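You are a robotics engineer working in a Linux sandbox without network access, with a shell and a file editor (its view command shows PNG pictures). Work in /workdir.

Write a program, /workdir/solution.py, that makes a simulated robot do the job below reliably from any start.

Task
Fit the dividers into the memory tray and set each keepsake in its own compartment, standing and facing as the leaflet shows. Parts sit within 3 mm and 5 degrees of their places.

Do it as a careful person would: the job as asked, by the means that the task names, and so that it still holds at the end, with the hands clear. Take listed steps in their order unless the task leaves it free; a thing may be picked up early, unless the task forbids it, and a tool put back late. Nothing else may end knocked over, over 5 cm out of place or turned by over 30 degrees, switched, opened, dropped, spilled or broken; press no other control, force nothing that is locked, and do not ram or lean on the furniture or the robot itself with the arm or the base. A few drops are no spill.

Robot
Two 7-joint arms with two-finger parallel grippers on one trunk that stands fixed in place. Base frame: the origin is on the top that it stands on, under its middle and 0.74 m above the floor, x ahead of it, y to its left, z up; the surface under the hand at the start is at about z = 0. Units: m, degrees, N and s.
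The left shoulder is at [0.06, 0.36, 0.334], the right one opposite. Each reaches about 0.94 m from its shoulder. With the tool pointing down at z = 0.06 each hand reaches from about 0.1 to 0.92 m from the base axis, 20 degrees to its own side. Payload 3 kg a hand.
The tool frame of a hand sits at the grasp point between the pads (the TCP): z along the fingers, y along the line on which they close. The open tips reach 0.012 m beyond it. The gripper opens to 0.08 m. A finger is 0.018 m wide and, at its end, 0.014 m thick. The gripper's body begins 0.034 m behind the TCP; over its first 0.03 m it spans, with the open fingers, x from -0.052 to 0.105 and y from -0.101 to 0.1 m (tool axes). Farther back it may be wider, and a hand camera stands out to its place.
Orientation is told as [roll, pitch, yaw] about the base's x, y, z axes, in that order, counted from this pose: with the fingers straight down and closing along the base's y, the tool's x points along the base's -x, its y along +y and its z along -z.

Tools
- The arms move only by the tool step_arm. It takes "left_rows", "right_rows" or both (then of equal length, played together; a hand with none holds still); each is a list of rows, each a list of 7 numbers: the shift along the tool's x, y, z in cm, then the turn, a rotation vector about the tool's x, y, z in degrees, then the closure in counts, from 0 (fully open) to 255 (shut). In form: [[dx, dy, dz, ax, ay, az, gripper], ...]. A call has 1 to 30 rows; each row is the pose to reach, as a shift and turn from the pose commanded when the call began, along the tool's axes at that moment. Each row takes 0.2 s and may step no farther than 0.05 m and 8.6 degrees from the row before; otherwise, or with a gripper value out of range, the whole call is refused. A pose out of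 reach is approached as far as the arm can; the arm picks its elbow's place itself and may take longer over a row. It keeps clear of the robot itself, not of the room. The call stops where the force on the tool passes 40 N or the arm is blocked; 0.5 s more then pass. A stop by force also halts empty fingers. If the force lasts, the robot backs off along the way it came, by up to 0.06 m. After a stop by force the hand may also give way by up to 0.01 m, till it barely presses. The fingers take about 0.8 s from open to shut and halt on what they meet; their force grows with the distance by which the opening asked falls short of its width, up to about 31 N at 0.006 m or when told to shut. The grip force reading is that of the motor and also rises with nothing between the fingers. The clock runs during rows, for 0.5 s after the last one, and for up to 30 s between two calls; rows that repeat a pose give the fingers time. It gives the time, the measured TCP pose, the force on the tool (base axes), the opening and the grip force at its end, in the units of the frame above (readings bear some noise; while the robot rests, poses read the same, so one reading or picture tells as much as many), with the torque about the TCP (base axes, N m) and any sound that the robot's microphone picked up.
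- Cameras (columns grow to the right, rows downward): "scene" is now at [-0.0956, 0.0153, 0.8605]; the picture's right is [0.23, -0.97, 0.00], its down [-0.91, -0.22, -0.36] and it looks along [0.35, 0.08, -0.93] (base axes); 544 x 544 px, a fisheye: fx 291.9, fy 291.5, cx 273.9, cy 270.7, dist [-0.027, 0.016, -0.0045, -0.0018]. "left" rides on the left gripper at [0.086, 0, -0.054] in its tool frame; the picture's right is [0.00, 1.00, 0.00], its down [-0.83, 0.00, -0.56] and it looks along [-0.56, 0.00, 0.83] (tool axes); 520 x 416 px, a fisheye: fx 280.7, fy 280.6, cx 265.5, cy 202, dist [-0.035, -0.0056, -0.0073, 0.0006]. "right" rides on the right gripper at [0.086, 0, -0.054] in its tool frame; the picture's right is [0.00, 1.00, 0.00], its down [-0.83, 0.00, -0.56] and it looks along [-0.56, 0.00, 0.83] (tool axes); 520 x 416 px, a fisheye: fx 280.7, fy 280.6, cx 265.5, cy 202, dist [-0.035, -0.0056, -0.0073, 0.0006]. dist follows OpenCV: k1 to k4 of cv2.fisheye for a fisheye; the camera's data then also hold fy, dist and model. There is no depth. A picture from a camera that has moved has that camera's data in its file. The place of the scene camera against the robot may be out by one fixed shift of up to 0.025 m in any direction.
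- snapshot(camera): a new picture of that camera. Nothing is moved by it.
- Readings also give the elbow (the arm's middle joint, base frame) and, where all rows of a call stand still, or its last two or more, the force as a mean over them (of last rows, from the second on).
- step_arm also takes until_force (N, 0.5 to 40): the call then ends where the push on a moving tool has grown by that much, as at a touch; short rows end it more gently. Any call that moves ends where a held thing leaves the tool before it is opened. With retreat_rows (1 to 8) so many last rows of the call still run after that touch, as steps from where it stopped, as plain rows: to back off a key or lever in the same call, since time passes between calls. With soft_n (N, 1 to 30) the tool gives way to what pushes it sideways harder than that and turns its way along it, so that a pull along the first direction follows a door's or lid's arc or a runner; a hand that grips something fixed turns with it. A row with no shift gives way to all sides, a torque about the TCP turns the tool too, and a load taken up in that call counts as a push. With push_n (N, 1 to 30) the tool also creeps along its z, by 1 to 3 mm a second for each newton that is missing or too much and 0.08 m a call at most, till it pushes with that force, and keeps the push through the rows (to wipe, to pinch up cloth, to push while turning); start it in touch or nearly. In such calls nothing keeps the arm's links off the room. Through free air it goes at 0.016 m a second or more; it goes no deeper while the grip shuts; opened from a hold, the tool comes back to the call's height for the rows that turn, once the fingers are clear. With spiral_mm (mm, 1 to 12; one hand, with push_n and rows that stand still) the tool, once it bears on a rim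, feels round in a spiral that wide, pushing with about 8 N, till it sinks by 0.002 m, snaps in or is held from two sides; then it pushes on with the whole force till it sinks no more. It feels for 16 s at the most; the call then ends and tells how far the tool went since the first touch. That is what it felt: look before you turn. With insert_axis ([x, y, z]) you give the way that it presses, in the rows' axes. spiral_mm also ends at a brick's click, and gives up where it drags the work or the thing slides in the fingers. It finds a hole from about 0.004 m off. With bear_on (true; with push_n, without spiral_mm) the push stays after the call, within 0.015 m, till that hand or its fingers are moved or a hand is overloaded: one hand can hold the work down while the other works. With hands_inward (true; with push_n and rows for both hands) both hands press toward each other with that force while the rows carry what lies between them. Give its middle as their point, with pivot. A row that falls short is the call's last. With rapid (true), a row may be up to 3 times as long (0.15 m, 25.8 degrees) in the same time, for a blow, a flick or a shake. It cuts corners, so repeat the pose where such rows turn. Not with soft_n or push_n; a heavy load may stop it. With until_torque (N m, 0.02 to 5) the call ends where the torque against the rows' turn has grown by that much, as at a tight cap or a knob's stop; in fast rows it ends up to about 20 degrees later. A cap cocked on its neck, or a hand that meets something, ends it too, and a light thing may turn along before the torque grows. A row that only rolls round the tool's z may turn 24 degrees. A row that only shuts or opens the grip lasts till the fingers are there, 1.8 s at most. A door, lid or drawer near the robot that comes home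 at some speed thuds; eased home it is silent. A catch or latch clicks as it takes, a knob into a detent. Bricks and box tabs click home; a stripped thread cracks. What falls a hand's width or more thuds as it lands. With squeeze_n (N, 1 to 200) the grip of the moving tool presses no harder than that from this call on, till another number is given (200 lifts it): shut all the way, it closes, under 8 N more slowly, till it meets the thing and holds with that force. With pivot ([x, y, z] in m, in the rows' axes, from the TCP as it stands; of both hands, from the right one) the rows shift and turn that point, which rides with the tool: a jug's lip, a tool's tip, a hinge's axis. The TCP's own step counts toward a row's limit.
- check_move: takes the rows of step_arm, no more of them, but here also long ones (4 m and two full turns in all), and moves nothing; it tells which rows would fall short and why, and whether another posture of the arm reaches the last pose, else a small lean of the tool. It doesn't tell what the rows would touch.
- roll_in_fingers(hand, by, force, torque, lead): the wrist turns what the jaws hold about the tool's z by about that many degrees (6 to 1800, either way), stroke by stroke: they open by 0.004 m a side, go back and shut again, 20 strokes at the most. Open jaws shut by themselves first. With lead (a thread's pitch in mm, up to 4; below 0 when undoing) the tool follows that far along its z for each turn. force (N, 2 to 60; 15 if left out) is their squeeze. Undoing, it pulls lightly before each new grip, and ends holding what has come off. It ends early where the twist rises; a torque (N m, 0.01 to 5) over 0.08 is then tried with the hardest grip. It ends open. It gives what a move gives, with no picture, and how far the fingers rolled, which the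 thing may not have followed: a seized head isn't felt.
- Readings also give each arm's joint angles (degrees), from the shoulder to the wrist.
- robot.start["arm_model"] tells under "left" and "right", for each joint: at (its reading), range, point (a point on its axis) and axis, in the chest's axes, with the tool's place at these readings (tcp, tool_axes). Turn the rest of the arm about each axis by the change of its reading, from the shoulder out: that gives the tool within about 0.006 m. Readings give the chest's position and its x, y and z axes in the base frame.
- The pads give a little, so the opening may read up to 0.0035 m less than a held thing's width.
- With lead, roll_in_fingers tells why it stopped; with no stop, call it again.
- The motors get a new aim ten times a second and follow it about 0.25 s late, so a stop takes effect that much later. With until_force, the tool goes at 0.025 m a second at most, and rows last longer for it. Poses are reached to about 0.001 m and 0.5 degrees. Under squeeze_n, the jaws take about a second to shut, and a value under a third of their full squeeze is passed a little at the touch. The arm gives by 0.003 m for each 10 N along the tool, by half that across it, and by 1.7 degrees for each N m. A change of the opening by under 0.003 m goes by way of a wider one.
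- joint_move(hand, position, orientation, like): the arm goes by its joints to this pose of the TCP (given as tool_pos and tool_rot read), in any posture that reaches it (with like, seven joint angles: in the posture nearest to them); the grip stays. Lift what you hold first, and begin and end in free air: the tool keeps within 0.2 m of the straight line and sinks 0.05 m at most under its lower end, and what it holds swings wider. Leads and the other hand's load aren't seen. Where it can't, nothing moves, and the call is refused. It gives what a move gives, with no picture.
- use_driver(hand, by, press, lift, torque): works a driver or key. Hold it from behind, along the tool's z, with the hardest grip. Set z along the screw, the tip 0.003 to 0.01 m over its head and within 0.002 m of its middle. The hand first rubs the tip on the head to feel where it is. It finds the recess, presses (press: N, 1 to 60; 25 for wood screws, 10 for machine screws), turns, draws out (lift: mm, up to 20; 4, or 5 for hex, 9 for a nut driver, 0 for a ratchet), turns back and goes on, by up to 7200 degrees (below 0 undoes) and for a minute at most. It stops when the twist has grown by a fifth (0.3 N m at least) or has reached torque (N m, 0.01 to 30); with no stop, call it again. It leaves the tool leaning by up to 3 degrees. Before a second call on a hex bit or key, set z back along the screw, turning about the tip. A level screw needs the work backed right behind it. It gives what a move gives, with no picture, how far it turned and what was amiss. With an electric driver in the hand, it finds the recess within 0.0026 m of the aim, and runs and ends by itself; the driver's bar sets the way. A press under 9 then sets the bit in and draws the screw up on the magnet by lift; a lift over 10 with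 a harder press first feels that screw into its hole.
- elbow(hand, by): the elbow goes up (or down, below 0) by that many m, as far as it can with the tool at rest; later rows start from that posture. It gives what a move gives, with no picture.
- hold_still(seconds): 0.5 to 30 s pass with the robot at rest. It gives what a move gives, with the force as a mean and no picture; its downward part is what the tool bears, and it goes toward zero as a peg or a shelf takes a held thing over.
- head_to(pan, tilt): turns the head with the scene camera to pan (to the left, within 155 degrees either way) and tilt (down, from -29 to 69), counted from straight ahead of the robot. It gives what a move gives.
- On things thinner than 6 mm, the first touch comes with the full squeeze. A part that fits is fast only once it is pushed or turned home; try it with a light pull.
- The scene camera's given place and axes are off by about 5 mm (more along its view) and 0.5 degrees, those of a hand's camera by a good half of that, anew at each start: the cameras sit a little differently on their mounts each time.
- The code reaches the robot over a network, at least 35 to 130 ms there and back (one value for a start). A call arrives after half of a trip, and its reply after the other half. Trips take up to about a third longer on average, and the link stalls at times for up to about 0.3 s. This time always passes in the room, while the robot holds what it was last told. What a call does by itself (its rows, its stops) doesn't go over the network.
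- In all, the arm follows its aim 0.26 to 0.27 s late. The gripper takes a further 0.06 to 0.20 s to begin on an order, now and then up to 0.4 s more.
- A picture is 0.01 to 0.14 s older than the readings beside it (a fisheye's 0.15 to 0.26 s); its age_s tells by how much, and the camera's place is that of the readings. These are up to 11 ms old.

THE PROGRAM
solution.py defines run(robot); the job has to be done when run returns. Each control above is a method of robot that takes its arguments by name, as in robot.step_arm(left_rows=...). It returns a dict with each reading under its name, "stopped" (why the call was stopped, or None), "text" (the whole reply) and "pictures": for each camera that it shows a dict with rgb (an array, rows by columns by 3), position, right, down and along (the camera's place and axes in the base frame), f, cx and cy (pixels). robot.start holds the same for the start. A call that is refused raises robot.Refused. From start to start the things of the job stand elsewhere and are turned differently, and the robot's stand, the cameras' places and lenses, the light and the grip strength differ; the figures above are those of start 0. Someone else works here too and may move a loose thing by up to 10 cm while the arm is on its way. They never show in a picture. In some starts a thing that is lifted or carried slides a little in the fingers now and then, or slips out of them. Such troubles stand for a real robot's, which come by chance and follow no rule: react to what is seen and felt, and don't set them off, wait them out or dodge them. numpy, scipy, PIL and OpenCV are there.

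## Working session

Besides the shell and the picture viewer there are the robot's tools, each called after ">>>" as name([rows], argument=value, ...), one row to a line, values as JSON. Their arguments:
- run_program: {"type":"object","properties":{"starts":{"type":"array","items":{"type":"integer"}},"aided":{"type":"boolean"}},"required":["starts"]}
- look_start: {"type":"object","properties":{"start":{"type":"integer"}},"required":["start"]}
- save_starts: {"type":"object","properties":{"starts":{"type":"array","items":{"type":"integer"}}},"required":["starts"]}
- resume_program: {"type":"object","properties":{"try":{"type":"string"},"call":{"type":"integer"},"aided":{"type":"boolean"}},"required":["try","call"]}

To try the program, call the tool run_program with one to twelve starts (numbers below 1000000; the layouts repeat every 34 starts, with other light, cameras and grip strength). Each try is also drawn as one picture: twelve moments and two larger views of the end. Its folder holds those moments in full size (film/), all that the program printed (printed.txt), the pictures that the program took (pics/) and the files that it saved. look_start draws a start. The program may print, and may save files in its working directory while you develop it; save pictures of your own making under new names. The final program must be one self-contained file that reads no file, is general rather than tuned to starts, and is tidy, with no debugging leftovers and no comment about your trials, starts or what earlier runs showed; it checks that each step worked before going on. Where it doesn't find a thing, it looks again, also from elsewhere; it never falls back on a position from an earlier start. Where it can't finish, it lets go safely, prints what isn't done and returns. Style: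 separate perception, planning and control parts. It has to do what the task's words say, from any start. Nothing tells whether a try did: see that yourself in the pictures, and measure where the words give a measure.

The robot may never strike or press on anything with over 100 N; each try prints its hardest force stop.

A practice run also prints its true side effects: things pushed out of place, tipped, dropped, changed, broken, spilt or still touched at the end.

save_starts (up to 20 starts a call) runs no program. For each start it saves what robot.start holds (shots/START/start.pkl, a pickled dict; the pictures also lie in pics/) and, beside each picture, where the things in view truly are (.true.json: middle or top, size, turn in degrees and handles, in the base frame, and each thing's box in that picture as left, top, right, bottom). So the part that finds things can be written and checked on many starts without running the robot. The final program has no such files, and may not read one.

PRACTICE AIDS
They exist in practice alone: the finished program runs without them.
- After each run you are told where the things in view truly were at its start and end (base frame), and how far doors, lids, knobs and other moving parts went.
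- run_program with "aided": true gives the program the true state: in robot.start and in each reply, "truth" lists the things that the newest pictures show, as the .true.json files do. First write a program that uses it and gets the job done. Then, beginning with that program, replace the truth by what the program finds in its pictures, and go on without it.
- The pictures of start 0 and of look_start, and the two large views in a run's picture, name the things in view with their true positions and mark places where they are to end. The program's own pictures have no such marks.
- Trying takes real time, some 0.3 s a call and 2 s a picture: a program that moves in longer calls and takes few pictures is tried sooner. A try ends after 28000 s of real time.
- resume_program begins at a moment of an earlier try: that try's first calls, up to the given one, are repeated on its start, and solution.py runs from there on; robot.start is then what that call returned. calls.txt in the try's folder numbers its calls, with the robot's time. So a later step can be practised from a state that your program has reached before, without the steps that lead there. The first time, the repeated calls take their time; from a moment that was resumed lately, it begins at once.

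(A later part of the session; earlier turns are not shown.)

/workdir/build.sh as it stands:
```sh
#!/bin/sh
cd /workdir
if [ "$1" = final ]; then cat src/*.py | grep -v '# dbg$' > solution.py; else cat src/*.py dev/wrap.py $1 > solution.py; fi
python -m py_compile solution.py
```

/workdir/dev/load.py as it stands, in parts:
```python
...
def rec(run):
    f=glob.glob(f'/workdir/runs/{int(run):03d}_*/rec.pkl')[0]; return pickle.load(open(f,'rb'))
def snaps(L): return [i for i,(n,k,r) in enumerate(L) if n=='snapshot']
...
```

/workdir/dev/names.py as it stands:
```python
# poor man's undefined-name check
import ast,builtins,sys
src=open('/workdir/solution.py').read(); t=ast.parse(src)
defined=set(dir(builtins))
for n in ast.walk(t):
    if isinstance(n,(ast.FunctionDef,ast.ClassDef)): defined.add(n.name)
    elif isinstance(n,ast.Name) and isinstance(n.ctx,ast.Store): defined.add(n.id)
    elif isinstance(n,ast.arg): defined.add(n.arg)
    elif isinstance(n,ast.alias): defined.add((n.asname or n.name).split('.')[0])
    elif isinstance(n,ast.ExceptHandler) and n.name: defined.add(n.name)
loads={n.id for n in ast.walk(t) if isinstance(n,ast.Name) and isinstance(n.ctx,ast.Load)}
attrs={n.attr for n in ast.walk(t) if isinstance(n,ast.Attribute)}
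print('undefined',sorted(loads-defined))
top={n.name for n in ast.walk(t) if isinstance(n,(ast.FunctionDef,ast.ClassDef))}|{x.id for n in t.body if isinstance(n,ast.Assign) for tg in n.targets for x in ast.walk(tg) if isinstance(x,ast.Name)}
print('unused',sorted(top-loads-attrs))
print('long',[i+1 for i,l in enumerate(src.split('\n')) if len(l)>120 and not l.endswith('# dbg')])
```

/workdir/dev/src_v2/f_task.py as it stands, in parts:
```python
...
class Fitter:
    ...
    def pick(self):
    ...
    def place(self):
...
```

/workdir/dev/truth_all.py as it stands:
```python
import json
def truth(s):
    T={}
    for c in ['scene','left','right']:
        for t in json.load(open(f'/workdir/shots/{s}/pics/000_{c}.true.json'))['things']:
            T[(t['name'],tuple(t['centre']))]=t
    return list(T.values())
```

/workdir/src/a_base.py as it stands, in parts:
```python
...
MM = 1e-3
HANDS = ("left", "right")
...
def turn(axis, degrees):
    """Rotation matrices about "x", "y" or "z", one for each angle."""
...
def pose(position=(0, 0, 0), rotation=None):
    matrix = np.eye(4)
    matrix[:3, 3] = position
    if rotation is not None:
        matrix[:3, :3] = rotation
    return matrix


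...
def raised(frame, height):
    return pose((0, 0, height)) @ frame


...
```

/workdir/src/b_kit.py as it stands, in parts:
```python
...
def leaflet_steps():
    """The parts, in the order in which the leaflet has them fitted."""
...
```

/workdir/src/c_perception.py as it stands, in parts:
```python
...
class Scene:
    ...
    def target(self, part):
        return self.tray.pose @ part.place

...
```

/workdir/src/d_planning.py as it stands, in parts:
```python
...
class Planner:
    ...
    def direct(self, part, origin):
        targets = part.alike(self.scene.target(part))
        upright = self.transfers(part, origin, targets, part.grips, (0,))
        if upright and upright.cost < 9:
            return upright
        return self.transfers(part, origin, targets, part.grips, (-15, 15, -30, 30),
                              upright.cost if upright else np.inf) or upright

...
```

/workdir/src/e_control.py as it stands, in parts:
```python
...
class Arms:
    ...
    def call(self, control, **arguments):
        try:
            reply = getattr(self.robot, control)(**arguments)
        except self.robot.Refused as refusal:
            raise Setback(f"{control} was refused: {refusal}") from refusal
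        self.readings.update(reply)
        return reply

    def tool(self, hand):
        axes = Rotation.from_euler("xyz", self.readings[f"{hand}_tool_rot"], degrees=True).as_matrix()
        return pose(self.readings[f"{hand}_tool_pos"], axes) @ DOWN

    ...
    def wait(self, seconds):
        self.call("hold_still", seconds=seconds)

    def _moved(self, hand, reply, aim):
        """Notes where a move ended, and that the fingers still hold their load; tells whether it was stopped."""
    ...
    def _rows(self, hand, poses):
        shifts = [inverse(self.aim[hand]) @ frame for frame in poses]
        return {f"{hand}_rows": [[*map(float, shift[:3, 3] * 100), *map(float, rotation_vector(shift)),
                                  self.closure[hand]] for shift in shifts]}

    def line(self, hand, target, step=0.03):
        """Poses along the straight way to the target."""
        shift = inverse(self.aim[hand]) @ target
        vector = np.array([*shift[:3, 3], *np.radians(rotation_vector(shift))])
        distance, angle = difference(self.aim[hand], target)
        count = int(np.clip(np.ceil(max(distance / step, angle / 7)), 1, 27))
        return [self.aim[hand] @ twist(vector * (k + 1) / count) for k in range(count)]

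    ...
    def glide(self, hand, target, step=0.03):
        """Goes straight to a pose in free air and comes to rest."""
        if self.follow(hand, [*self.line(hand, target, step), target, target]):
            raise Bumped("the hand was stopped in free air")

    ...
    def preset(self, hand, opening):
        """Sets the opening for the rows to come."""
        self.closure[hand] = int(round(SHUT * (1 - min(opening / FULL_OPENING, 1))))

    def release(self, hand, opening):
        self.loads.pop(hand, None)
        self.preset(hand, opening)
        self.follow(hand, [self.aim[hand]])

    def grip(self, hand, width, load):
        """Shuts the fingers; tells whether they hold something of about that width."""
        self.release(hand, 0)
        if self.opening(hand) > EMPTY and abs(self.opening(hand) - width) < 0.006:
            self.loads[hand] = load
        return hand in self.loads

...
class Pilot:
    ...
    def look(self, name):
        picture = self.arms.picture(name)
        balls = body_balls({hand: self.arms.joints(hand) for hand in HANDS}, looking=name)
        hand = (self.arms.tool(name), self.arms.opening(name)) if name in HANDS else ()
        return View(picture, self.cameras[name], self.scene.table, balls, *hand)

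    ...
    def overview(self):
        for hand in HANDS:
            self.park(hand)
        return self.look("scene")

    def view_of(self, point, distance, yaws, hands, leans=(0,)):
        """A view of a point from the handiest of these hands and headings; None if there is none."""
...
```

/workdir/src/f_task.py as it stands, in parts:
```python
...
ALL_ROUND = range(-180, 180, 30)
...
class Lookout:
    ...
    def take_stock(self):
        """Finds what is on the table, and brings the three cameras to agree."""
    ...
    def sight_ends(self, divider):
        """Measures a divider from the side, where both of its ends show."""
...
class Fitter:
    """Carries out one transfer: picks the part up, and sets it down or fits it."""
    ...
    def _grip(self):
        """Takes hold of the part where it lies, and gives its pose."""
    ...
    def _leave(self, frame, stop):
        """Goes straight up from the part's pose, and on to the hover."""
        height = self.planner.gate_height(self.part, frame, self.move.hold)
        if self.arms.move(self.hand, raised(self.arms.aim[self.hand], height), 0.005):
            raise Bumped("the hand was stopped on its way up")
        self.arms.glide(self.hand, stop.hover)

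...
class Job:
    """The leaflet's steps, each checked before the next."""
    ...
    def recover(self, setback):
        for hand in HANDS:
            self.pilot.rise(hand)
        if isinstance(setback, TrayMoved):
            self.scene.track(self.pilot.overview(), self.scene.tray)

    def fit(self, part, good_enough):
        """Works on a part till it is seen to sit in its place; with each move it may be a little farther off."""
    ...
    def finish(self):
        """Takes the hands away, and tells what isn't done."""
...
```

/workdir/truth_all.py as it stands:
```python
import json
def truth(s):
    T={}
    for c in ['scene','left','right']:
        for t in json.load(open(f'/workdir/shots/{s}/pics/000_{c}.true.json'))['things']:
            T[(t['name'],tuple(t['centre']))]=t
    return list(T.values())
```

View /workdir/runs/023_start73/film.png

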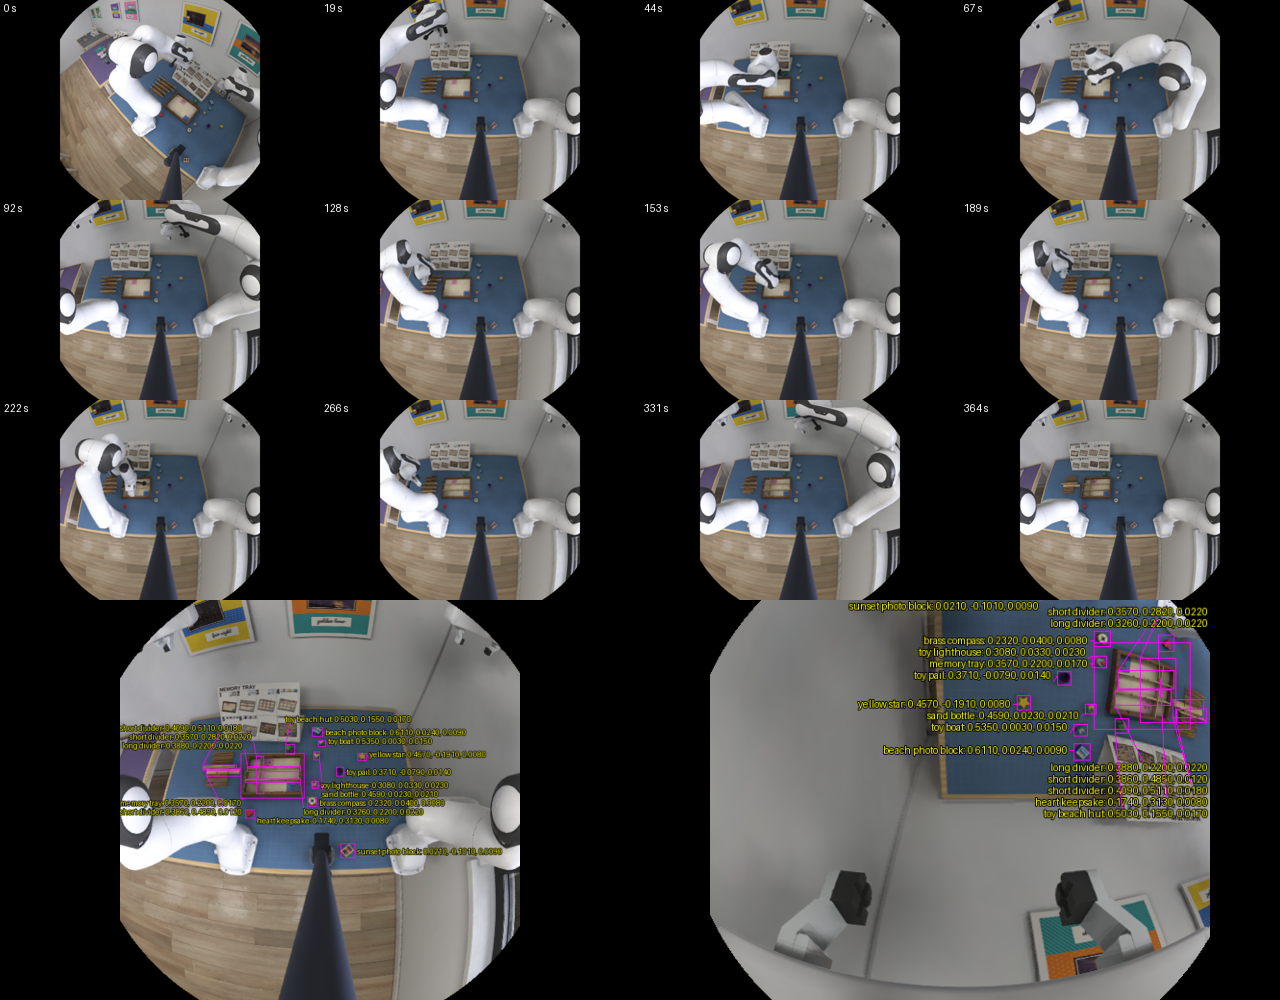

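```bash
cd /workdir && cp -r src dev/src_v3 && cat > dev/x16.py <<'E'

NAMES={'beach photo':'beach photo block','star':'yellow star','lighthouse':'toy lighthouse','boat':'toy boat','compass':'brass compass','heart':'heart keepsake','beach hut':'toy beach hut','sand bottle':'sand bottle','sunset photo':'sunset photo block','pail':'toy pail','long divider':'long divider','short divider':'short divider'}
def _run(robot):
    job = Job(robot); sc, arms, pilot = job.scene, job.arms, job.pilot
    rng = np.random.default_rng(int(abs(robot.start["left_tool_pos"][0]) * 1e4) + int(abs(robot.start["right_tool_pos"][1]) * 1e4))
    job.lookout.take_stock()
    dividers = sc.parts[:5]; n = rng.integers(0, 5)
    for d in dividers[:n]:
        job.fit(d, 0.9); d.pose = sc.target(d)
    for part in [dividers[n], *sc.parts[5:]]:
        try:
            if part.pose is None: continue
            if part.is_divider: job.lookout.sight_ends(part)
            move = job.planner.direct(part, part.pose)
            if move is None or move.cost > 12: continue
            f = Fitter(pilot, replace(move, final=False)); frame = f._grip(); hand = move.hand
            mode = rng.choice(["lift", "way", "way"] if part.is_divider else ["lift", "way", "way", "tilt", "tilt"])
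            opening = move.grip.width * MM + 0.014
            if mode == "lift":
                arms.move(hand, raised(arms.aim[hand], rng.uniform(0.025, 0.075)), 0.01); start = arms.tool(hand)
                arms.release(hand, opening)
                arms.glide(hand, move.pick.hover)
            else:
                f._leave(frame, move.pick); start = arms.tool(hand)
                shift = (move.place.hover - move.pick.hover)[:3, 3] * rng.uniform(0.2, 1.15) + (0, 0, rng.uniform(0.015, 0.05))
                goal = pose(shift) @ arms.aim[hand] @ pose(rotation=turn("z", rng.uniform(-15, 15)))
                if mode == "tilt": goal = raised(goal, 0.03) @ pose(rotation=turn("y", rng.choice([-40, 45, 55])))
                arms.loads.pop(hand)
                rows = arms._rows(hand, arms.line(hand, goal, 0.035) + [goal] * 3); R = rows[hand + "_rows"]
                arms.preset(hand, opening)
                for r in R[max(1, len(R) - 5):]: r[6] = arms.closure[hand]
                arms._moved(hand, arms.call("step_arm", **rows), goal); arms.aim[hand] = arms.tool(hand)
            arms.wait(1.5); end = arms.tool(hand)
            pilot.look(hand); T = list(arms.readings.get("truth", []))
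            pilot.overview(); T += arms.readings["truth"]
            known = [p.pose[:3, 3] for p in sc.parts if p.pose is not None and p.name == part.name]
            T = [t for t in T if t["name"] == NAMES[part.name] and all(np.linalg.norm((t["centre"] - k)[:2]) > 0.008 for k in known)]
            if not T: print("DROP", part.name, mode, "unseen"); continue
            t = T[-1]; c = np.array(t["centre"]) + rng.normal(0, 0.01, 3) * [1, 1, 0]; idx = []
            base = rng.uniform(0, 360); dist = 0.26 if part.is_divider else 0.2
            for yaws, leans in ((ALL_ROUND, (25,)), *((base + k * 120 + np.array([-30, 0, 30]), (0, 10)) for k in range(3))):
                if pilot.view_of(c, dist, yaws, HANDS, leans): idx.append(len(robot.log) - 1)
            robot.log[-1][2].setdefault("drops", []).append(dict(part=sc.parts.index(part), mode=str(mode), truth=t, views=idx, start=start, end=end))
            print("DROP", part.name, mode, t["centre"], t.get("tilt"), idx)
        except Setback as s:
            print(part.name, s); job.recover(s)
    job.finish(); print("end")
E
./build.sh dev/x16.py && python dev/names.py; python - <<'E'
import pickle,glob
L=pickle.load(open(glob.glob('/workdir/runs/022_start36/rec.pkl')[0],'rb'))
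for n,k,r in L[::-1]:
    if isinstance(r,dict) and r.get('truth'):
        print(r['truth'][1]); print(r['truth'][-1]); break
E
```

```text
undefined []
unused ['__getattr__', '__init__']
long [281, 282, 375, 772, 1453, 2227, 2238, 2241, 2261, 2273, 2277, 2279]
{'name': 'long divider', 'centre': [0.295, 0.185, 0.022], 'size': [0.252, 0.004, 0.024], 'yaw': 87.0, 'tilt': 0, 'foot_top_z': [0.01, 0.034]}
{'name': 'toy pail', 'centre': [0.315, -0.061, 0.014], 'size': [0.033, 0.033, 0.027], 'yaw': 23.0, 'tilt': 0, 'foot_top_z': [0.0, 0.027]}
```

>>> run_program(starts=[34,35,36,37,38,39,40,41,44,45,49,62], aided=true)

```text
start 34: the program ran to its end; ended at 830 s after 510 calls; force stops 0; side effects: none; picture: runs/024_start34/film.png
truly, at the start (base frame, m): memory tray middle [0.322, 0.126, 0.017], turned -90.0 degrees; long divider middle [0.416, 0.465, 0.018], turned -61.0 degrees; long divider middle [0.452, 0.486, 0.018], turned -61.0 degrees; short divider middle [0.306, 0.404, 0.018], turned -61.0 degrees; short divider middle [0.342, 0.424, 0.018], turned -61.0 degrees; short divider middle [0.379, 0.445, 0.018], turned -61.0 degrees; beach photo block middle [0.51, -0.022, 0.009], turned 33.0 degrees; yellow star middle [0.535, -0.155, 0.008], turned -66.0 degrees; toy lighthouse middle [0.491, 0.121, 0.023], turned 137.0 degrees; toy boat middle [0.279, -0.289, 0.015], turned 113.0 degrees; brass compass middle [0.329, -0.093, 0.008], turned -16.0 degrees; toy beach hut middle [0.285, -0.197, 0.017], turned -138.0 degrees; sand bottle middle [0.102, 0.152, 0.021], turned -15.0 degrees; sunset photo block middle [0.045, -0.185, 0.009], turned -150.0 degrees; toy pail middle [0.156, 0.018, 0.014], turned -79.0 degrees; tray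 leaflet middle [0.675, 0.107, 0.133], turned -94.0 degrees
truly, at the end (base frame, m): memory tray middle [0.323, 0.132, 0.017], turned -89.0 degrees; long divider middle [0.354, 0.132, 0.022], turned -89.0 degrees; long divider middle [0.292, 0.131, 0.022], turned -89.0 degrees; short divider middle [0.322, 0.194, 0.022], turned 1.0 degrees; short divider middle [0.354, 0.244, 0.046], turned -61.0 degrees; short divider middle [0.379, 0.445, 0.018], turned -60.0 degrees; beach photo block middle [0.459, 0.066, 0.009], turned 22.0 degrees; yellow star middle [0.419, -0.077, 0.017], turned -82.0 degrees; toy lighthouse middle [0.463, 0.118, 0.023], turned 165.0 degrees; toy boat middle [0.276, -0.289, 0.015], turned 114.0 degrees; brass compass middle [0.324, 0.077, 0.018], turned -14.0 degrees; heart keepsake middle [0.09, -0.005, 0.008], turned -97.0 degrees; toy beach hut middle [0.322, 0.041, 0.03], turned 178.0 degrees; sand bottle middle [0.155, 0.183, 0.021], turned -23.0 degrees; sunset photo block middle [0.045, -0.185, 0.009], turned -150.0 degrees; toy pail middle [0.272, 0.167, 0.024], turned 91.0 degrees
[510] end | real 915 {'head_to': 1, 'joint_move': 191, 'snapshot': 140, 'step_arm': 231, 'check_move': 8, 'hold_still': 17}

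start 35: the program ran to its end; ended at 624 s after 372 calls; force stops 0; side effects: none; picture: runs/024_start35/film.png
truly, at the start (base frame, m): memory tray middle [0.352, 0.242, 0.017], turned -1.0 degrees; long divider middle [0.391, 0.498, 0.018], turned -89.0 degrees; long divider middle [0.433, 0.498, 0.018], turned -89.0 degrees; short divider middle [0.265, 0.496, 0.018], turned -89.0 degrees; short divider middle [0.307, 0.496, 0.018], turned -89.0 degrees; short divider middle [0.349, 0.497, 0.018], turned -89.0 degrees; beach photo block middle [0.103, -0.019, 0.009], turned 172.0 degrees; yellow star middle [0.346, -0.141, 0.008], turned 49.0 degrees; toy lighthouse middle [0.303, -0.058, 0.023], turned -73.0 degrees; toy boat middle [0.384, -0.061, 0.015], turned 41.0 degrees; brass compass middle [0.364, 0.041, 0.008], turned -20.0 degrees; heart keepsake middle [0.284, 0.076, 0.008], turned 44.0 degrees; toy beach hut middle [0.512, -0.014, 0.017], turned -100.0 degrees; sand bottle middle [0.185, 0.157, 0.021], turned -170.0 degrees; sunset photo block middle [0.177, 0.015, 0.009], turned -152.0 degrees; toy pail middle [0.059, -0.177, 0.014], turned -82.0 degrees
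truly, at the end (base frame, m): memory tray middle [0.351, 0.241, 0.017], turned -1.0 degrees; long divider middle [0.352, 0.273, 0.022], turned 179.0 degrees; long divider middle [0.432, 0.498, 0.018], turned -89.0 degrees; short divider middle [0.264, 0.496, 0.018], turned -89.0 degrees; short divider middle [0.306, 0.496, 0.018], turned -89.0 degrees; short divider middle [0.348, 0.497, 0.018], turned -89.0 degrees; beach photo block middle [0.103, -0.019, 0.009], turned 172.0 degrees; yellow star middle [0.346, -0.139, 0.008], turned 49.0 degrees; toy lighthouse middle [0.381, 0.118, 0.023], turned -92.0 degrees; toy boat middle [0.305, 0.088, 0.015], turned -79.0 degrees; brass compass middle [0.347, 0.247, 0.018], turned -28.0 degrees; heart keepsake middle [0.283, 0.075, 0.008], turned 43.0 degrees; toy beach hut middle [0.512, -0.014, 0.017], turned -100.0 degrees; sand bottle middle [0.128, 0.194, 0.012], turned 49.0 degrees; sunset photo block middle [0.177, 0.015, 0.009], turned -152.0 degrees; toy pail middle [0.371, 0.171, 0.023], turned -65.0 degrees
[372] end | real 732 {'head_to': 1, 'joint_move': 143, 'snapshot': 122, 'step_arm': 137, 'check_move': 5, 'hold_still': 10}

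start 36: the program ran to its end; ended at 490 s after 306 calls; force stops 0; side effects: none; picture: runs/024_start36/film.png
truly, at the start (base frame, m): memory tray middle [0.325, 0.185, 0.017], turned -93.0 degrees; long divider middle [0.437, 0.487, 0.018], turned -97.0 degrees; long divider middle [0.479, 0.482, 0.018], turned -97.0 degrees; short divider middle [0.312, 0.502, 0.018], turned -97.0 degrees; short divider middle [0.354, 0.497, 0.018], turned -97.0 degrees; short divider middle [0.395, 0.492, 0.018], turned -97.0 degrees; beach photo block middle [0.507, -0.09, 0.009], turned 149.0 degrees; yellow star middle [0.142, -0.209, 0.008], turned -168.0 degrees; toy lighthouse middle [0.42, -0.047, 0.023], turned 170.0 degrees; toy boat middle [0.141, 0.014, 0.015], turned 62.0 degrees; brass compass middle [0.488, 0.12, 0.008], turned 20.0 degrees; heart keepsake middle [0.391, -0.177, 0.008], turned -170.0 degrees; toy beach hut middle [0.284, 0.009, 0.017], turned -70.0 degrees; sand bottle middle [0.494, 0.057, 0.021], turned 14.0 degrees; sunset photo block middle [0.245, -0.073, 0.009], turned -136.0 degrees; toy pail middle [0.315, -0.061, 0.014], turned 23.0 degrees
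truly, at the end (base frame, m): 
[306] end | real 613 {'head_to': 1, 'joint_move': 111, 'snapshot': 101, 'step_arm': 102, 'check_move': 4, 'hold_still': 9}

start 37: the program ran to its end; ended at 879 s after 543 calls; force stops 0; side effects: none; picture: runs/024_start37/film.png
truly, at the start (base frame, m): memory tray middle [0.4, 0.052, 0.017], turned -101.0 degrees; long divider middle [0.366, 0.4, 0.018], turned -80.0 degrees; long divider middle [0.407, 0.407, 0.018], turned -80.0 degrees; short divider middle [0.242, 0.377, 0.018], turned -80.0 degrees; short divider middle [0.283, 0.385, 0.018], turned -80.0 degrees; short divider middle [0.324, 0.392, 0.018], turned -80.0 degrees; beach photo block middle [0.267, -0.387, 0.009], turned 110.0 degrees; yellow star middle [0.331, -0.314, 0.008], turned -6.0 degrees; toy lighthouse middle [0.178, -0.067, 0.023], turned 151.0 degrees; toy boat middle [0.379, -0.41, 0.015], turned -161.0 degrees; brass compass middle [0.226, -0.217, 0.008], turned 131.0 degrees; heart keepsake middle [0.204, -0.131, 0.008], turned 131.0 degrees; toy beach hut middle [0.075, -0.195, 0.017], turned -100.0 degrees; sand bottle middle [0.086, -0.065, 0.021], turned 112.0 degrees; sunset photo block middle [0.436, -0.235, 0.009], turned -42.0 degrees; toy pail middle [0.342, -0.176, 0.014], turned 82.0 degrees
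truly, at the end (base frame, m): memory tray middle [0.401, 0.054, 0.017], turned -102.0 degrees; long divider middle [0.37, 0.06, 0.022], turned -102.0 degrees; long divider middle [0.431, 0.047, 0.022], turned -102.0 degrees; short divider middle [0.413, 0.114, 0.022], turned 169.0 degrees; short divider middle [0.401, 0.053, 0.022], turned -11.0 degrees; short divider middle [0.303, 0.307, 0.014], turned -81.0 degrees; beach photo block middle [0.454, -0.015, 0.018], turned 73.0 degrees; yellow star middle [0.404, -0.116, 0.008], turned 11.0 degrees; toy lighthouse middle [0.436, -0.147, 0.012], turned 3.0 degrees; toy boat middle [0.297, -0.312, 0.011], turned -29.0 degrees; brass compass middle [0.316, -0.006, 0.018], turned 36.0 degrees; heart keepsake middle [0.337, -0.036, 0.031], turned 61.0 degrees; toy beach hut middle [0.075, -0.194, 0.017], turned -100.0 degrees; sand bottle middle [0.264, 0.09, 0.021], turned 97.0 degrees; sunset photo block middle [0.436, -0.235, 0.009], turned -42.0 degrees; toy pail middle [0.339, -0.092, 0.014], turned 46.0 degrees
[543] end | real 979 {'head_to': 1, 'joint_move': 193, 'snapshot': 158, 'step_arm': 237, 'check_move': 9, 'hold_still': 19}

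start 38: the program ran to its end; ended at 786 s after 485 calls; force stops 0; side effects: none; picture: runs/024_start38/film.png
truly, at the start (base frame, m): memory tray middle [0.373, 0.211, 0.017], turned 172.0 degrees; long divider middle [0.364, 0.569, 0.018], turned -70.0 degrees; long divider middle [0.403, 0.584, 0.018], turned -70.0 degrees; short divider middle [0.245, 0.526, 0.018], turned -70.0 degrees; short divider middle [0.285, 0.54, 0.018], turned -70.0 degrees; short divider middle [0.324, 0.555, 0.018], turned -70.0 degrees; beach photo block middle [0.32, -0.205, 0.009], turned -130.0 degrees; yellow star middle [0.157, -0.022, 0.008], turned -142.0 degrees; toy lighthouse middle [0.36, -0.137, 0.023], turned 101.0 degrees; toy boat middle [0.287, -0.072, 0.015], turned -32.0 degrees; brass compass middle [0.088, -0.214, 0.008], turned -66.0 degrees; heart keepsake middle [0.471, 0.03, 0.008], turned 41.0 degrees; toy beach hut middle [0.227, 0.029, 0.017], turned 163.0 degrees; sand bottle middle [0.332, -0.007, 0.021], turned -105.0 degrees; sunset photo block middle [0.146, 0.177, 0.009], turned 81.0 degrees; toy pail middle [0.157, -0.195, 0.014], turned 155.0 degrees
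truly, at the end (base frame, m): memory tray middle [0.372, 0.211, 0.017], turned 172.0 degrees; long divider middle [0.368, 0.181, 0.022], turned 172.0 degrees; long divider middle [0.377, 0.242, 0.022], turned 172.0 degrees; short divider middle [0.467, 0.257, 0.036], turned -61.0 degrees; short divider middle [0.281, 0.539, 0.018], turned -70.0 degrees; short divider middle [0.32, 0.554, 0.018], turned -70.0 degrees; beach photo block middle [0.463, 0.129, 0.032], turned -59.0 degrees; yellow star middle [0.156, -0.021, 0.008], turned -142.0 degrees; toy lighthouse middle [0.35, -0.084, 0.023], turned 106.0 degrees; toy boat middle [0.437, 0.15, 0.023], turned 69.0 degrees; brass compass middle [0.088, -0.214, 0.008], turned -66.0 degrees; heart keepsake middle [0.463, 0.204, 0.021], turned 117.0 degrees; toy beach hut middle [0.274, 0.167, 0.024], turned 175.0 degrees; sand bottle middle [0.38, 0.086, 0.021], turned -107.0 degrees; sunset photo block middle [0.307, 0.22, 0.018], turned 109.0 degrees; toy pail middle [0.308, 0.163, 0.023], turned 142.0 degrees
[485] end | real 886 {'head_to': 0, 'joint_move': 192, 'snapshot': 147, 'step_arm': 199, 'check_move': 7, 'hold_still': 16}

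start 39: the program ran to its end; ended at 907 s after 537 calls; force stops 0; side effects: none; picture: runs/024_start39/film.png
truly, at the start (base frame, m): memory tray middle [0.357, 0.218, 0.017], turned -90.0 degrees; long divider middle [0.45, 0.51, 0.018], turned -91.0 degrees; long divider middle [0.492, 0.509, 0.018], turned -91.0 degrees; short divider middle [0.324, 0.513, 0.018], turned -91.0 degrees; short divider middle [0.366, 0.512, 0.018], turned -91.0 degrees; short divider middle [0.408, 0.511, 0.018], turned -91.0 degrees; beach photo block middle [0.611, 0.024, 0.009], turned 55.0 degrees; yellow star middle [0.457, -0.191, 0.008], turned 61.0 degrees; toy lighthouse middle [0.308, 0.033, 0.023], turned 87.0 degrees; toy boat middle [0.535, 0.003, 0.015], turned 118.0 degrees; brass compass middle [0.232, 0.04, 0.008], turned 38.0 degrees; heart keepsake middle [0.174, 0.313, 0.008], turned -99.0 degrees; toy beach hut middle [0.503, 0.155, 0.017], turned -50.0 degrees; sand bottle middle [0.459, 0.023, 0.021], turned 8.0 degrees; sunset photo block middle [0.021, -0.101, 0.009], turned -141.0 degrees; toy pail middle [0.371, -0.079, 0.014], turned 150.0 degrees
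truly, at the end (base frame, m): memory tray middle [0.355, 0.22, 0.017], turned -90.0 degrees; long divider middle [0.324, 0.22, 0.022], turned 90.0 degrees; long divider middle [0.386, 0.22, 0.022], turned -90.0 degrees; short divider middle [0.355, 0.282, 0.022], turned -180.0 degrees; short divider middle [0.384, 0.462, 0.012], turned -91.0 degrees; short divider middle [0.355, 0.22, 0.022], turned -180.0 degrees; beach photo block middle [0.529, 0.259, 0.009], turned 133.0 degrees; yellow star middle [0.471, -0.141, 0.008], turned -5.0 degrees; toy lighthouse middle [0.407, 0.192, 0.021], turned -13.0 degrees; toy boat middle [0.498, 0.012, 0.011], turned -9.0 degrees; brass compass middle [0.232, 0.04, 0.008], turned 38.0 degrees; heart keepsake middle [0.174, 0.313, 0.008], turned -99.0 degrees; toy beach hut middle [0.504, 0.155, 0.017], turned -50.0 degrees; sand bottle middle [0.414, 0.145, 0.022], turned -69.0 degrees; sunset photo block middle [0.68, 0.783, 0.022], turned 12.0 degrees; toy pail middle [0.34, 0.003, 0.014], turned 108.0 degrees
[537] end | real 960 {'head_to': 1, 'joint_move': 211, 'snapshot': 140, 'step_arm': 239, 'check_move': 9, 'hold_still': 18}

start 40: the program ran to its end; ended at 657 s after 413 calls; force stops 0; side effects: memory sand bottle on the floor; picture: runs/024_start40/film.png
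truly, at the start (base frame, m): memory tray middle [0.275, 0.2, 0.017], turned -106.0 degrees; long divider middle [0.301, 0.552, 0.018], turned -73.0 degrees; long divider middle [0.341, 0.564, 0.018], turned -73.0 degrees; short divider middle [0.18, 0.516, 0.018], turned -73.0 degrees; short divider middle [0.221, 0.528, 0.018], turned -73.0 degrees; short divider middle [0.261, 0.54, 0.018], turned -73.0 degrees; beach photo block middle [0.332, -0.127, 0.009], turned 27.0 degrees; yellow star middle [0.53, 0.007, 0.008], turned 93.0 degrees; toy lighthouse middle [0.529, 0.288, 0.023], turned -116.0 degrees; toy boat middle [0.295, -0.042, 0.015], turned 77.0 degrees; brass compass middle [0.481, -0.06, 0.008], turned -160.0 degrees; heart keepsake middle [0.385, -0.238, 0.008], turned 32.0 degrees; toy beach hut middle [0.377, 0.395, 0.017], turned -90.0 degrees; sand bottle middle [0.183, -0.097, 0.021], turned 49.0 degrees; sunset photo block middle [0.212, -0.003, 0.009], turned 141.0 degrees; toy pail middle [0.254, -0.153, 0.014], turned -48.0 degrees
truly, at the end (base frame, m): memory tray middle [0.275, 0.2, 0.017], turned -106.0 degrees; long divider middle [0.301, 0.552, 0.018], turned -74.0 degrees; long divider middle [0.329, 0.509, 0.014], turned -74.0 degrees; short divider middle [0.181, 0.516, 0.018], turned -73.0 degrees; short divider middle [0.221, 0.528, 0.018], turned -73.0 degrees; short divider middle [0.262, 0.54, 0.018], turned -73.0 degrees; beach photo block middle [0.483, 0.223, 0.017], turned -162.0 degrees; toy lighthouse middle [0.439, 0.211, 0.023], turned -121.0 degrees; toy boat middle [0.295, 0.103, 0.025], turned 83.0 degrees; brass compass middle [0.317, 0.18, 0.033], turned -169.0 degrees; heart keepsake middle [0.275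, 0.137, 0.018], turned 41.0 degrees; toy beach hut middle [0.46, 0.384, 0.015], turned -4.0 degrees; sand bottle middle [0.609, 0.194, -0.728], turned 71.0 degrees; sunset photo block middle [0.193, 0.04, 0.009], turned 123.0 degrees; toy pail middle [0.363, -0.361, 0.014], turned -84.0 degrees
[413] end | real 782 {'head_to': 0, 'joint_move': 181, 'snapshot': 144, 'step_arm': 135, 'check_move': 5, 'hold_still': 11}

start 41: the program ran to its end; ended at 845 s after 495 calls; force stops 0; side effects: none; picture: runs/024_start41/film.png
truly, at the start (base frame, m): memory tray middle [0.305, 0.181, 0.017], turned -177.0 degrees; long divider middle [0.4, 0.52, 0.018], turned -67.0 degrees; long divider middle [0.439, 0.536, 0.018], turned -67.0 degrees; short divider middle [0.284, 0.471, 0.018], turned -67.0 degrees; short divider middle [0.322, 0.487, 0.018], turned -67.0 degrees; short divider middle [0.361, 0.503, 0.018], turned -67.0 degrees; beach photo block middle [0.292, -0.337, 0.009], turned 120.0 degrees; yellow star middle [0.405, -0.023, 0.008], turned -91.0 degrees; toy lighthouse middle [0.379, -0.294, 0.023], turned -149.0 degrees; toy boat middle [0.532, 0.028, 0.015], turned -148.0 degrees; brass compass middle [0.532, 0.144, 0.008], turned -122.0 degrees; heart keepsake middle [0.262, 0.014, 0.008], turned 37.0 degrees; toy beach hut middle [0.475, -0.131, 0.017], turned -122.0 degrees; sand bottle middle [0.246, -0.047, 0.021], turned 99.0 degrees; sunset photo block middle [0.181, -0.019, 0.009], turned -36.0 degrees; toy pail middle [0.221, -0.183, 0.014], turned 177.0 degrees
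truly, at the end (base frame, m): memory tray middle [0.305, 0.183, 0.017], turned -176.0 degrees; long divider middle [0.307, 0.152, 0.022], turned 4.0 degrees; long divider middle [0.303, 0.214, 0.022], turned 3.0 degrees; short divider middle [0.367, 0.187, 0.022], turned -86.0 degrees; short divider middle [0.305, 0.183, 0.022], turned -86.0 degrees; short divider middle [0.679, 0.516, 0.012], turned 31.0 degrees; beach photo block middle [0.292, -0.337, 0.009], turned 120.0 degrees; yellow star middle [0.406, -0.024, 0.008], turned -91.0 degrees; toy lighthouse middle [0.201, 0.189, 0.028], turned 132.0 degrees; toy boat middle [0.513, 0.076, 0.015], turned -160.0 degrees; brass compass middle [0.532, 0.144, 0.008], turned -122.0 degrees; heart keepsake middle [0.224, 0.103, 0.018], turned 125.0 degrees; toy beach hut middle [0.27, 0.17, 0.025], turned 97.0 degrees; sand bottle middle [0.397, 0.236, 0.022], turned 85.0 degrees; sunset photo block middle [0.181, -0.019, 0.009], turned -36.0 degrees; toy pail middle [0.235, 0.03, 0.014], turned 102.0 degrees
[495] end | real 972 {'head_to': 1, 'joint_move': 194, 'snapshot': 127, 'step_arm': 253, 'check_move': 10, 'hold_still': 18}

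start 44: the program ran to its end; ended at 836 s after 519 calls; force stops 0; side effects: none; picture: runs/024_start44/film.png
truly, at the start (base frame, m): memory tray middle [0.336, -0.09, 0.017], turned -90.0 degrees; long divider middle [0.25, 0.204, 0.018], turned -62.0 degrees; long divider middle [0.287, 0.223, 0.018], turned -62.0 degrees; short divider middle [0.138, 0.145, 0.018], turned -62.0 degrees; short divider middle [0.176, 0.164, 0.018], turned -62.0 degrees; short divider middle [0.213, 0.184, 0.018], turned -62.0 degrees; beach photo block middle [0.14, -0.203, 0.009], turned -163.0 degrees; yellow star middle [0.178, -0.339, 0.008], turned -100.0 degrees; toy lighthouse middle [0.508, -0.011, 0.023], turned 90.0 degrees; toy boat middle [0.337, -0.459, 0.015], turned -133.0 degrees; brass compass middle [0.223, -0.44, 0.008], turned -170.0 degrees; heart keepsake middle [0.296, -0.273, 0.008], turned 7.0 degrees; toy beach hut middle [0.496, -0.262, 0.017], turned 101.0 degrees; sand bottle middle [0.501, -0.131, 0.021], turned -74.0 degrees; sunset photo block middle [0.407, -0.391, 0.009], turned 95.0 degrees; toy pail middle [0.339, -0.551, 0.014], turned -32.0 degrees
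truly, at the end (base frame, m): memory tray middle [0.335, -0.089, 0.017], turned -90.0 degrees; long divider middle [0.304, -0.089, 0.022], turned -90.0 degrees; long divider middle [0.367, -0.089, 0.022], turned -90.0 degrees; short divider middle [0.335, -0.027, 0.022], turned 0.0 degrees; short divider middle [0.335, -0.089, 0.022], turned 0.0 degrees; short divider middle [0.261, 0.1, 0.028], turned -52.0 degrees; beach photo block middle [0.14, -0.203, 0.009], turned -163.0 degrees; yellow star middle [0.178, -0.339, 0.008], turned -100.0 degrees; toy lighthouse middle [0.464, -0.081, 0.012], turned -39.0 degrees; toy boat middle [0.337, -0.272, 0.015], turned -143.0 degrees; brass compass middle [0.406, -0.242, 0.008], turned -36.0 degrees; heart keepsake middle [0.325, -0.196, 0.031], turned -54.0 degrees; toy beach hut middle [0.496, -0.262, 0.017], turned 100.0 degrees; sand bottle middle [0.414, -0.075, 0.031], turned -123.0 degrees; sunset photo block middle [0.276, -0.052, 0.037], turned 54.0 degrees; toy pail middle [0.29, -0.459, 0.014], turned -10.0 degrees
[519] end | real 935 {'head_to': 0, 'joint_move': 186, 'snapshot': 154, 'step_arm': 217, 'check_move': 10, 'hold_still': 16}

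start 45: the program ran to its end; ended at 721 s after 429 calls; force stops 0; side effects: none; picture: runs/024_start45/film.png
truly, at the start (base frame, m): memory tray middle [0.326, 0.19, 0.017], turned -82.0 degrees; long divider middle [0.467, 0.506, 0.018], turned -73.0 degrees; long divider middle [0.508, 0.518, 0.018], turned -73.0 degrees; short divider middle [0.347, 0.47, 0.018], turned -73.0 degrees; short divider middle [0.387, 0.482, 0.018], turned -73.0 degrees; short divider middle [0.427, 0.494, 0.018], turned -73.0 degrees; beach photo block middle [0.369, -0.11, 0.009], turned -34.0 degrees; yellow star middle [0.527, 0.16, 0.008], turned 61.0 degrees; toy lighthouse middle [0.488, 0.299, 0.023], turned 112.0 degrees; toy boat middle [0.522, -0.148, 0.015], turned -54.0 degrees; brass compass middle [0.422, -0.028, 0.008], turned 35.0 degrees; heart keepsake middle [0.156, 0.214, 0.008], turned -151.0 degrees; toy beach hut middle [0.221, -0.263, 0.017], turned 172.0 degrees; sand bottle middle [0.055, 0.131, 0.021], turned 35.0 degrees; toy pail middle [0.268, -0.01, 0.014], turned 36.0 degrees; tray leaflet middle [0.667, 0.241, 0.133], turned -89.0 degrees
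truly, at the end (base frame, m): memory tray middle [0.326, 0.189, 0.017], turned -82.0 degrees; long divider middle [0.467, 0.505, 0.018], turned -74.0 degrees; long divider middle [0.357, 0.194, 0.022], turned -82.0 degrees; short divider middle [0.346, 0.47, 0.018], turned -73.0 degrees; short divider middle [0.386, 0.482, 0.018], turned -73.0 degrees; short divider middle [0.426, 0.494, 0.018], turned -73.0 degrees; beach photo block middle [0.37, -0.007, 0.009], turned -36.0 degrees; yellow star middle [0.345, 0.093, 0.018], turned 47.0 degrees; toy lighthouse middle [0.464, 0.23, 0.012], turned 153.0 degrees; toy boat middle [0.521, -0.149, 0.015], turned -55.0 degrees; brass compass middle [0.39, 0.103, 0.027], turned -4.0 degrees; heart keepsake middle [0.272, 0.183, 0.018], turned -157.0 degrees; toy beach hut middle [0.304, 0.005, 0.013], turned -18.0 degrees; sand bottle middle [0.084, 0.153, 0.021], turned 34.0 degrees; sunset photo block middle [0.084, 0.0, 0.009], turned -173.0 degrees; toy pail middle [0.267, -0.01, 0.014], turned 36.0 degrees
[429] end | real 845 {'head_to': 0, 'joint_move': 182, 'snapshot': 145, 'step_arm': 150, 'check_move': 5, 'hold_still': 12}

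start 49: the program ran to its end; ended at 905 s after 545 calls; force stops 0; side effects: none; picture: runs/024_start49/film.png
truly, at the start (base frame, m): memory tray middle [0.355, 0.216, 0.017], turned -90.0 degrees; long divider middle [0.315, 0.524, 0.018], turned -121.0 degrees; long divider middle [0.351, 0.502, 0.018], turned -121.0 degrees; short divider middle [0.207, 0.588, 0.018], turned -121.0 degrees; short divider middle [0.243, 0.566, 0.018], turned -121.0 degrees; short divider middle [0.279, 0.545, 0.018], turned -121.0 degrees; beach photo block middle [0.225, -0.086, 0.009], turned -34.0 degrees; yellow star middle [0.104, 0.021, 0.008], turned -141.0 degrees; toy lighthouse middle [0.507, 0.065, 0.023], turned 106.0 degrees; toy boat middle [0.087, 0.092, 0.015], turned -65.0 degrees; brass compass middle [0.326, -0.013, 0.008], turned -48.0 degrees; heart keepsake middle [0.28, -0.165, 0.008], turned 61.0 degrees; toy beach hut middle [0.395, -0.059, 0.017], turned 126.0 degrees; sand bottle middle [0.205, 0.059, 0.021], turned -136.0 degrees; sunset photo block middle [0.417, -0.174, 0.009], turned -81.0 degrees; toy pail middle [0.581, 0.044, 0.014], turned -136.0 degrees
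truly, at the end (base frame, m): memory tray middle [0.352, 0.215, 0.017], turned -90.0 degrees; long divider middle [0.321, 0.215, 0.022], turned 90.0 degrees; long divider middle [0.384, 0.215, 0.022], turned -90.0 degrees; short divider middle [0.352, 0.277, 0.022], turned -180.0 degrees; short divider middle [0.353, 0.215, 0.022], turned -180.0 degrees; short divider middle [0.35, 0.206, 0.036], turned -133.0 degrees; beach photo block middle [0.34, 0.117, 0.032], turned -24.0 degrees; yellow star middle [0.389, 0.198, 0.042], turned -124.0 degrees; toy lighthouse middle [0.488, 0.112, 0.012], turned -175.0 degrees; toy boat middle [0.123, 0.12, 0.015], turned -66.0 degrees; brass compass middle [0.326, -0.013, 0.008], turned -48.0 degrees; heart keepsake middle [0.22, -0.093, 0.008], turned 154.0 degrees; toy beach hut middle [0.368, 0.121, 0.04], turned -1.0 degrees; sand bottle middle [0.223, 0.113, 0.021], turned -135.0 degrees; sunset photo block middle [0.417, -0.174, 0.009], turned -81.0 degrees; toy pail middle [0.347, -0.043, 0.014], turned 81.0 degrees
[545] end | real 973 {'head_to': 0, 'joint_move': 214, 'snapshot': 146, 'step_arm': 240, 'check_move': 8, 'hold_still': 16}

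start 62: the program ran to its end; ended at 878 s after 535 calls; force stops 0; side effects: none; picture: runs/024_start62/film.png
truly, at the start (base frame, m): memory tray middle [0.336, 0.11, 0.017], turned -90.0 degrees; long divider middle [0.41, 0.432, 0.018], turned -67.0 degrees; long divider middle [0.449, 0.448, 0.018], turned -67.0 degrees; short divider middle [0.294, 0.383, 0.018], turned -67.0 degrees; short divider middle [0.333, 0.399, 0.018], turned -67.0 degrees; short divider middle [0.372, 0.415, 0.018], turned -67.0 degrees; beach photo block middle [0.463, -0.186, 0.009], turned -58.0 degrees; yellow star middle [0.308, -0.181, 0.008], turned -53.0 degrees; toy lighthouse middle [0.386, -0.244, 0.023], turned 65.0 degrees; toy boat middle [0.101, -0.238, 0.015], turned 120.0 degrees; brass compass middle [0.174, 0.178, 0.008], turned -67.0 degrees; heart keepsake middle [0.314, -0.285, 0.008], turned 165.0 degrees; toy beach hut middle [0.491, 0.014, 0.017], turned 16.0 degrees; sand bottle middle [0.494, 0.202, 0.021], turned -167.0 degrees; sunset photo block middle [0.419, -0.093, 0.009], turned 83.0 degrees; toy pail middle [0.208, -0.183, 0.014], turned 148.0 degrees
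truly, at the end (base frame, m): memory tray middle [0.332, 0.111, 0.017], turned -89.0 degrees; long divider middle [0.302, 0.11, 0.022], turned -89.0 degrees; long divider middle [0.363, 0.111, 0.022], turned -90.0 degrees; short divider middle [0.332, 0.172, 0.022], turned 0.0 degrees; short divider middle [0.332, 0.111, 0.022], turned 0.0 degrees; short divider middle [0.365, 0.361, 0.017], turned -45.0 degrees; beach photo block middle [0.339, 0.213, 0.029], turned -89.0 degrees; yellow star middle [0.344, -0.078, 0.008], turned -55.0 degrees; toy lighthouse middle [0.392, -0.122, 0.023], turned 70.0 degrees; toy boat middle [0.101, -0.238, 0.015], turned 120.0 degrees; brass compass middle [0.342, 0.146, 0.018], turned -93.0 degrees; heart keepsake middle [0.334, 0.025, 0.018], turned 160.0 degrees; toy beach hut middle [0.393, 0.061, 0.026], turned -164.0 degrees; sand bottle middle [0.464, 0.252, 0.021], turned -145.0 degrees; sunset photo block middle [0.271, 0.051, 0.027], turned -164.0 degrees; toy pail middle [0.244, -0.137, 0.014], turned 155.0 degrees
[535] end | real 952 {'head_to': 0, 'joint_move': 205, 'snapshot': 142, 'step_arm': 227, 'check_move': 8, 'hold_still': 19}
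```

```bash
cd /workdir && du -sh runs; df -h . | tail -1; export OMP_NUM_THREADS=1 OPENBLAS_NUM_THREADS=1 && cat > dev/mk_drops.py <<'E'
from load import *
D=[]
for f in sorted(glob.glob('/workdir/runs/024_*/rec.pkl')):
    L=pickle.load(open(f,'rb')); name=f.split('_start')[1].split('/')[0]
    for j,(n,k,r) in enumerate(L):
        for d in (r.get('drops',[]) if isinstance(r,dict) else []):
            head=max(i for i in snaps(L) if L[i][1]['camera']=='scene' and i<j)
            vs=[]
            for i in [head]+d['views']:
                st={}
                for _,_,q in L[:i+1]:
                    if isinstance(q,dict): st.update({a:b for a,b in q.items() if a not in('pictures','belief','truth','text','drops')})
                vs.append(dict(name=L[i][1]['camera'],pic=L[i][2]['pictures'][L[i][1]['camera']],belief=L[i][2]['belief'],st=st,truth=L[i][2].get('truth')))
            D.append(dict(d,run=name,views=vs))
    del L
pickle.dump(D,open('/workdir/dev/drops.pkl','wb'))
P=leaflet_steps()
for k,d in enumerate(D):
    t=d['truth']; print(k,d['run'],P[d['part']].name[:8],d['mode'],np.round(np.array(t['centre'])*1000).astype(int),'t',t['tilt'],len(d['views'])-1,end=' | ' if k%2==0 else '\n')
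E
python dev/mk_drops.py; grep -h "unseen" runs/024*/notes.txt
```

```text
6.9G	runs
/dev/vda        252G  8.4G   73G  11% /
0 34 short di way [354 244  46] t 0 4 | 1 34 beach ph way [459  66   9] t 0 4
2 34 star tilt [419 -77  17] t 90 4 | 3 34 lighthou tilt [463 118  23] t 0 4
4 34 boat lift [ 276 -289   15] t 0 4 | 5 34 compass way [325  76  18] t 0 4
6 34 beach hu tilt [322  41  30] t 59 4 | 7 34 sand bot way [155 183  21] t 0 4
8 34 pail way [272 167  24] t 82 4 | 9 35 long div lift [432 498  18] t 0 4
10 35 star lift [ 346 -139    8] t 0 4 | 11 35 lighthou tilt [381 118  23] t 0 4
12 35 boat tilt [305  90  15] t 0 4 | 13 35 compass tilt [347 247  18] t 0 4
14 35 beach hu lift [512 -14  17] t 0 4 | 15 35 sand bot tilt [128 194  12] t 90 3
16 35 pail way [371 171  23] t 0 4 | 17 36 long div lift [478 481  18] t 0 4
18 36 beach ph tilt [472 165   9] t 180 4 | 19 36 star lift [ 139 -210    8] t 0 3
20 36 lighthou tilt [389 100  21] t 93 4 | 21 36 boat tilt [288 284  19] t 117 4
22 37 short di way [303 307  14] t 90 4 | 23 37 beach ph way [452 -24  18] t 180 4
24 37 star way [ 404 -116    8] t 0 4 | 25 37 lighthou tilt [ 436 -147   12] t 93 4
26 37 boat tilt [ 297 -312   11] t 90 4 | 27 37 compass way [316  -6  18] t 180 4
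28 37 heart tilt [337 -36  31] t 55 4 | 29 37 beach hu lift [  75 -194   17] t 0 3
30 37 sand bot tilt [264  90  21] t 0 4 | 31 37 pail tilt [339 -92  14] t 82 4
32 38 short di way [454 249  46] t 0 4 | 33 38 beach ph way [462 129  32] t 90 4
34 38 star lift [156 -21   8] t 0 4 | 35 38 lighthou way [350 -84  23] t 0 4
36 38 boat way [437 150  23] t 138 4 | 37 38 heart tilt [463 204  21] t 90 4
38 38 beach hu way [274 167  24] t 90 4 | 39 38 sand bot way [380  86  21] t 0 4
40 38 sunset p tilt [307 220  18] t 0 4 | 41 38 pail way [308 163  23] t 0 4
42 39 short di way [384 462  12] t 64 4 | 43 39 beach ph way [529 259   9] t 0 4
44 39 star tilt [ 471 -141    8] t 180 4 | 45 39 lighthou tilt [407 192  21] t 93 4
46 39 boat tilt [498  12  11] t 90 4 | 47 39 beach hu lift [504 155  17] t 0 4
48 39 sand bot tilt [414 145  22] t 90 4 | 49 39 sunset p tilt [352 360 696] t 15 4
50 39 pail tilt [340   3  14] t 0 4 | 51 40 long div way [326 508  18] t 27 4
52 40 beach ph tilt [483 223  17] t 90 4 | 53 40 star tilt [315 179  18] t 180 4
54 40 lighthou way [439 211  23] t 0 4 | 55 40 boat way [295 103  25] t 0 4
56 40 compass way [317 180  33] t 0 4 | 57 40 heart way [275 137  18] t 0 4
58 40 beach hu way [460 384  15] t 90 4 | 59 40 sand bot way [ 352 -360  703] t 0 4
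60 40 sunset p tilt [193  40   9] t 0 4 | 61 40 pail tilt [ 353 -359  693] t 3 4
62 41 short di way [404 360 663] t 30 1 | 63 41 beach ph lift [ 292 -337    9] t 0 4
64 41 star lift [406 -24   8] t 0 4 | 65 41 lighthou way [201 189  28] t 139 4
66 41 heart tilt [224 103  18] t 180 4 | 67 41 beach hu way [270 170  25] t 90 4
68 41 sand bot way [397 236  22] t 90 4 | 69 41 pail tilt [235  30  14] t 82 4
70 44 short di way [261 100  28] t 95 4 | 71 44 lighthou way [464 -81  12] t 93 4
72 44 boat way [ 338 -270   15] t 0 4 | 73 44 compass tilt [ 406 -242    8] t 0 4
74 44 heart way [ 325 -196   31] t 94 4 | 75 44 beach hu lift [ 496 -262   17] t 0 4
76 44 sand bot tilt [414 -75  31] t 55 4 | 77 44 sunset p tilt [276 -52  37] t 82 4
78 44 pail way [ 290 -459   14] t 180 3 | 79 45 long div lift [467 505  18] t 0 4
80 45 beach ph way [370  -7   9] t 0 4 | 81 45 star tilt [345  93  18] t 180 4
82 45 lighthou way [464 230  12] t 93 4 | 83 45 compass tilt [390 103  27] t 93 4
84 45 heart way [272 183  18] t 0 4 | 85 45 beach hu tilt [304   5  13] t 144 4
86 45 sand bot way [ 84 153  21] t 0 4 | 87 45 pail lift [267 -10  14] t 0 4
88 49 short di way [360 198  46] t 0 4 | 89 49 beach ph tilt [340 117  32] t 36 4
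90 49 star way [389 198  42] t 0 4 | 91 49 lighthou way [488 112  12] t 93 4
92 49 boat way [123 120  15] t 0 4 | 93 49 heart tilt [220 -93   8] t 180 4
94 49 beach hu way [368 121  40] t 91 4 | 95 49 sand bot way [223 113  21] t 0 4
96 49 pail tilt [347 -43  14] t 82 4 | 97 62 short di way [365 361  17] t 90 4
98 62 beach ph tilt [339 213  29] t 144 4 | 99 62 star way [344 -78   8] t 0 4
100 62 lighthou way [ 392 -122   23] t 0 4 | 101 62 compass tilt [342 146  18] t 180 4
102 62 heart way [334  25  18] t 0 4 | 103 62 beach hu way [393  61  26] t 0 4
104 62 sunset p way [271  51  27] t 90 4 | 105 62 pail way [ 244 -137   14] t 0 4
[243] DROP heart tilt unseen
[262] DROP beach hut tilt unseen
[282] DROP sand bottle tilt unseen
[305] DROP pail lift unseen
```

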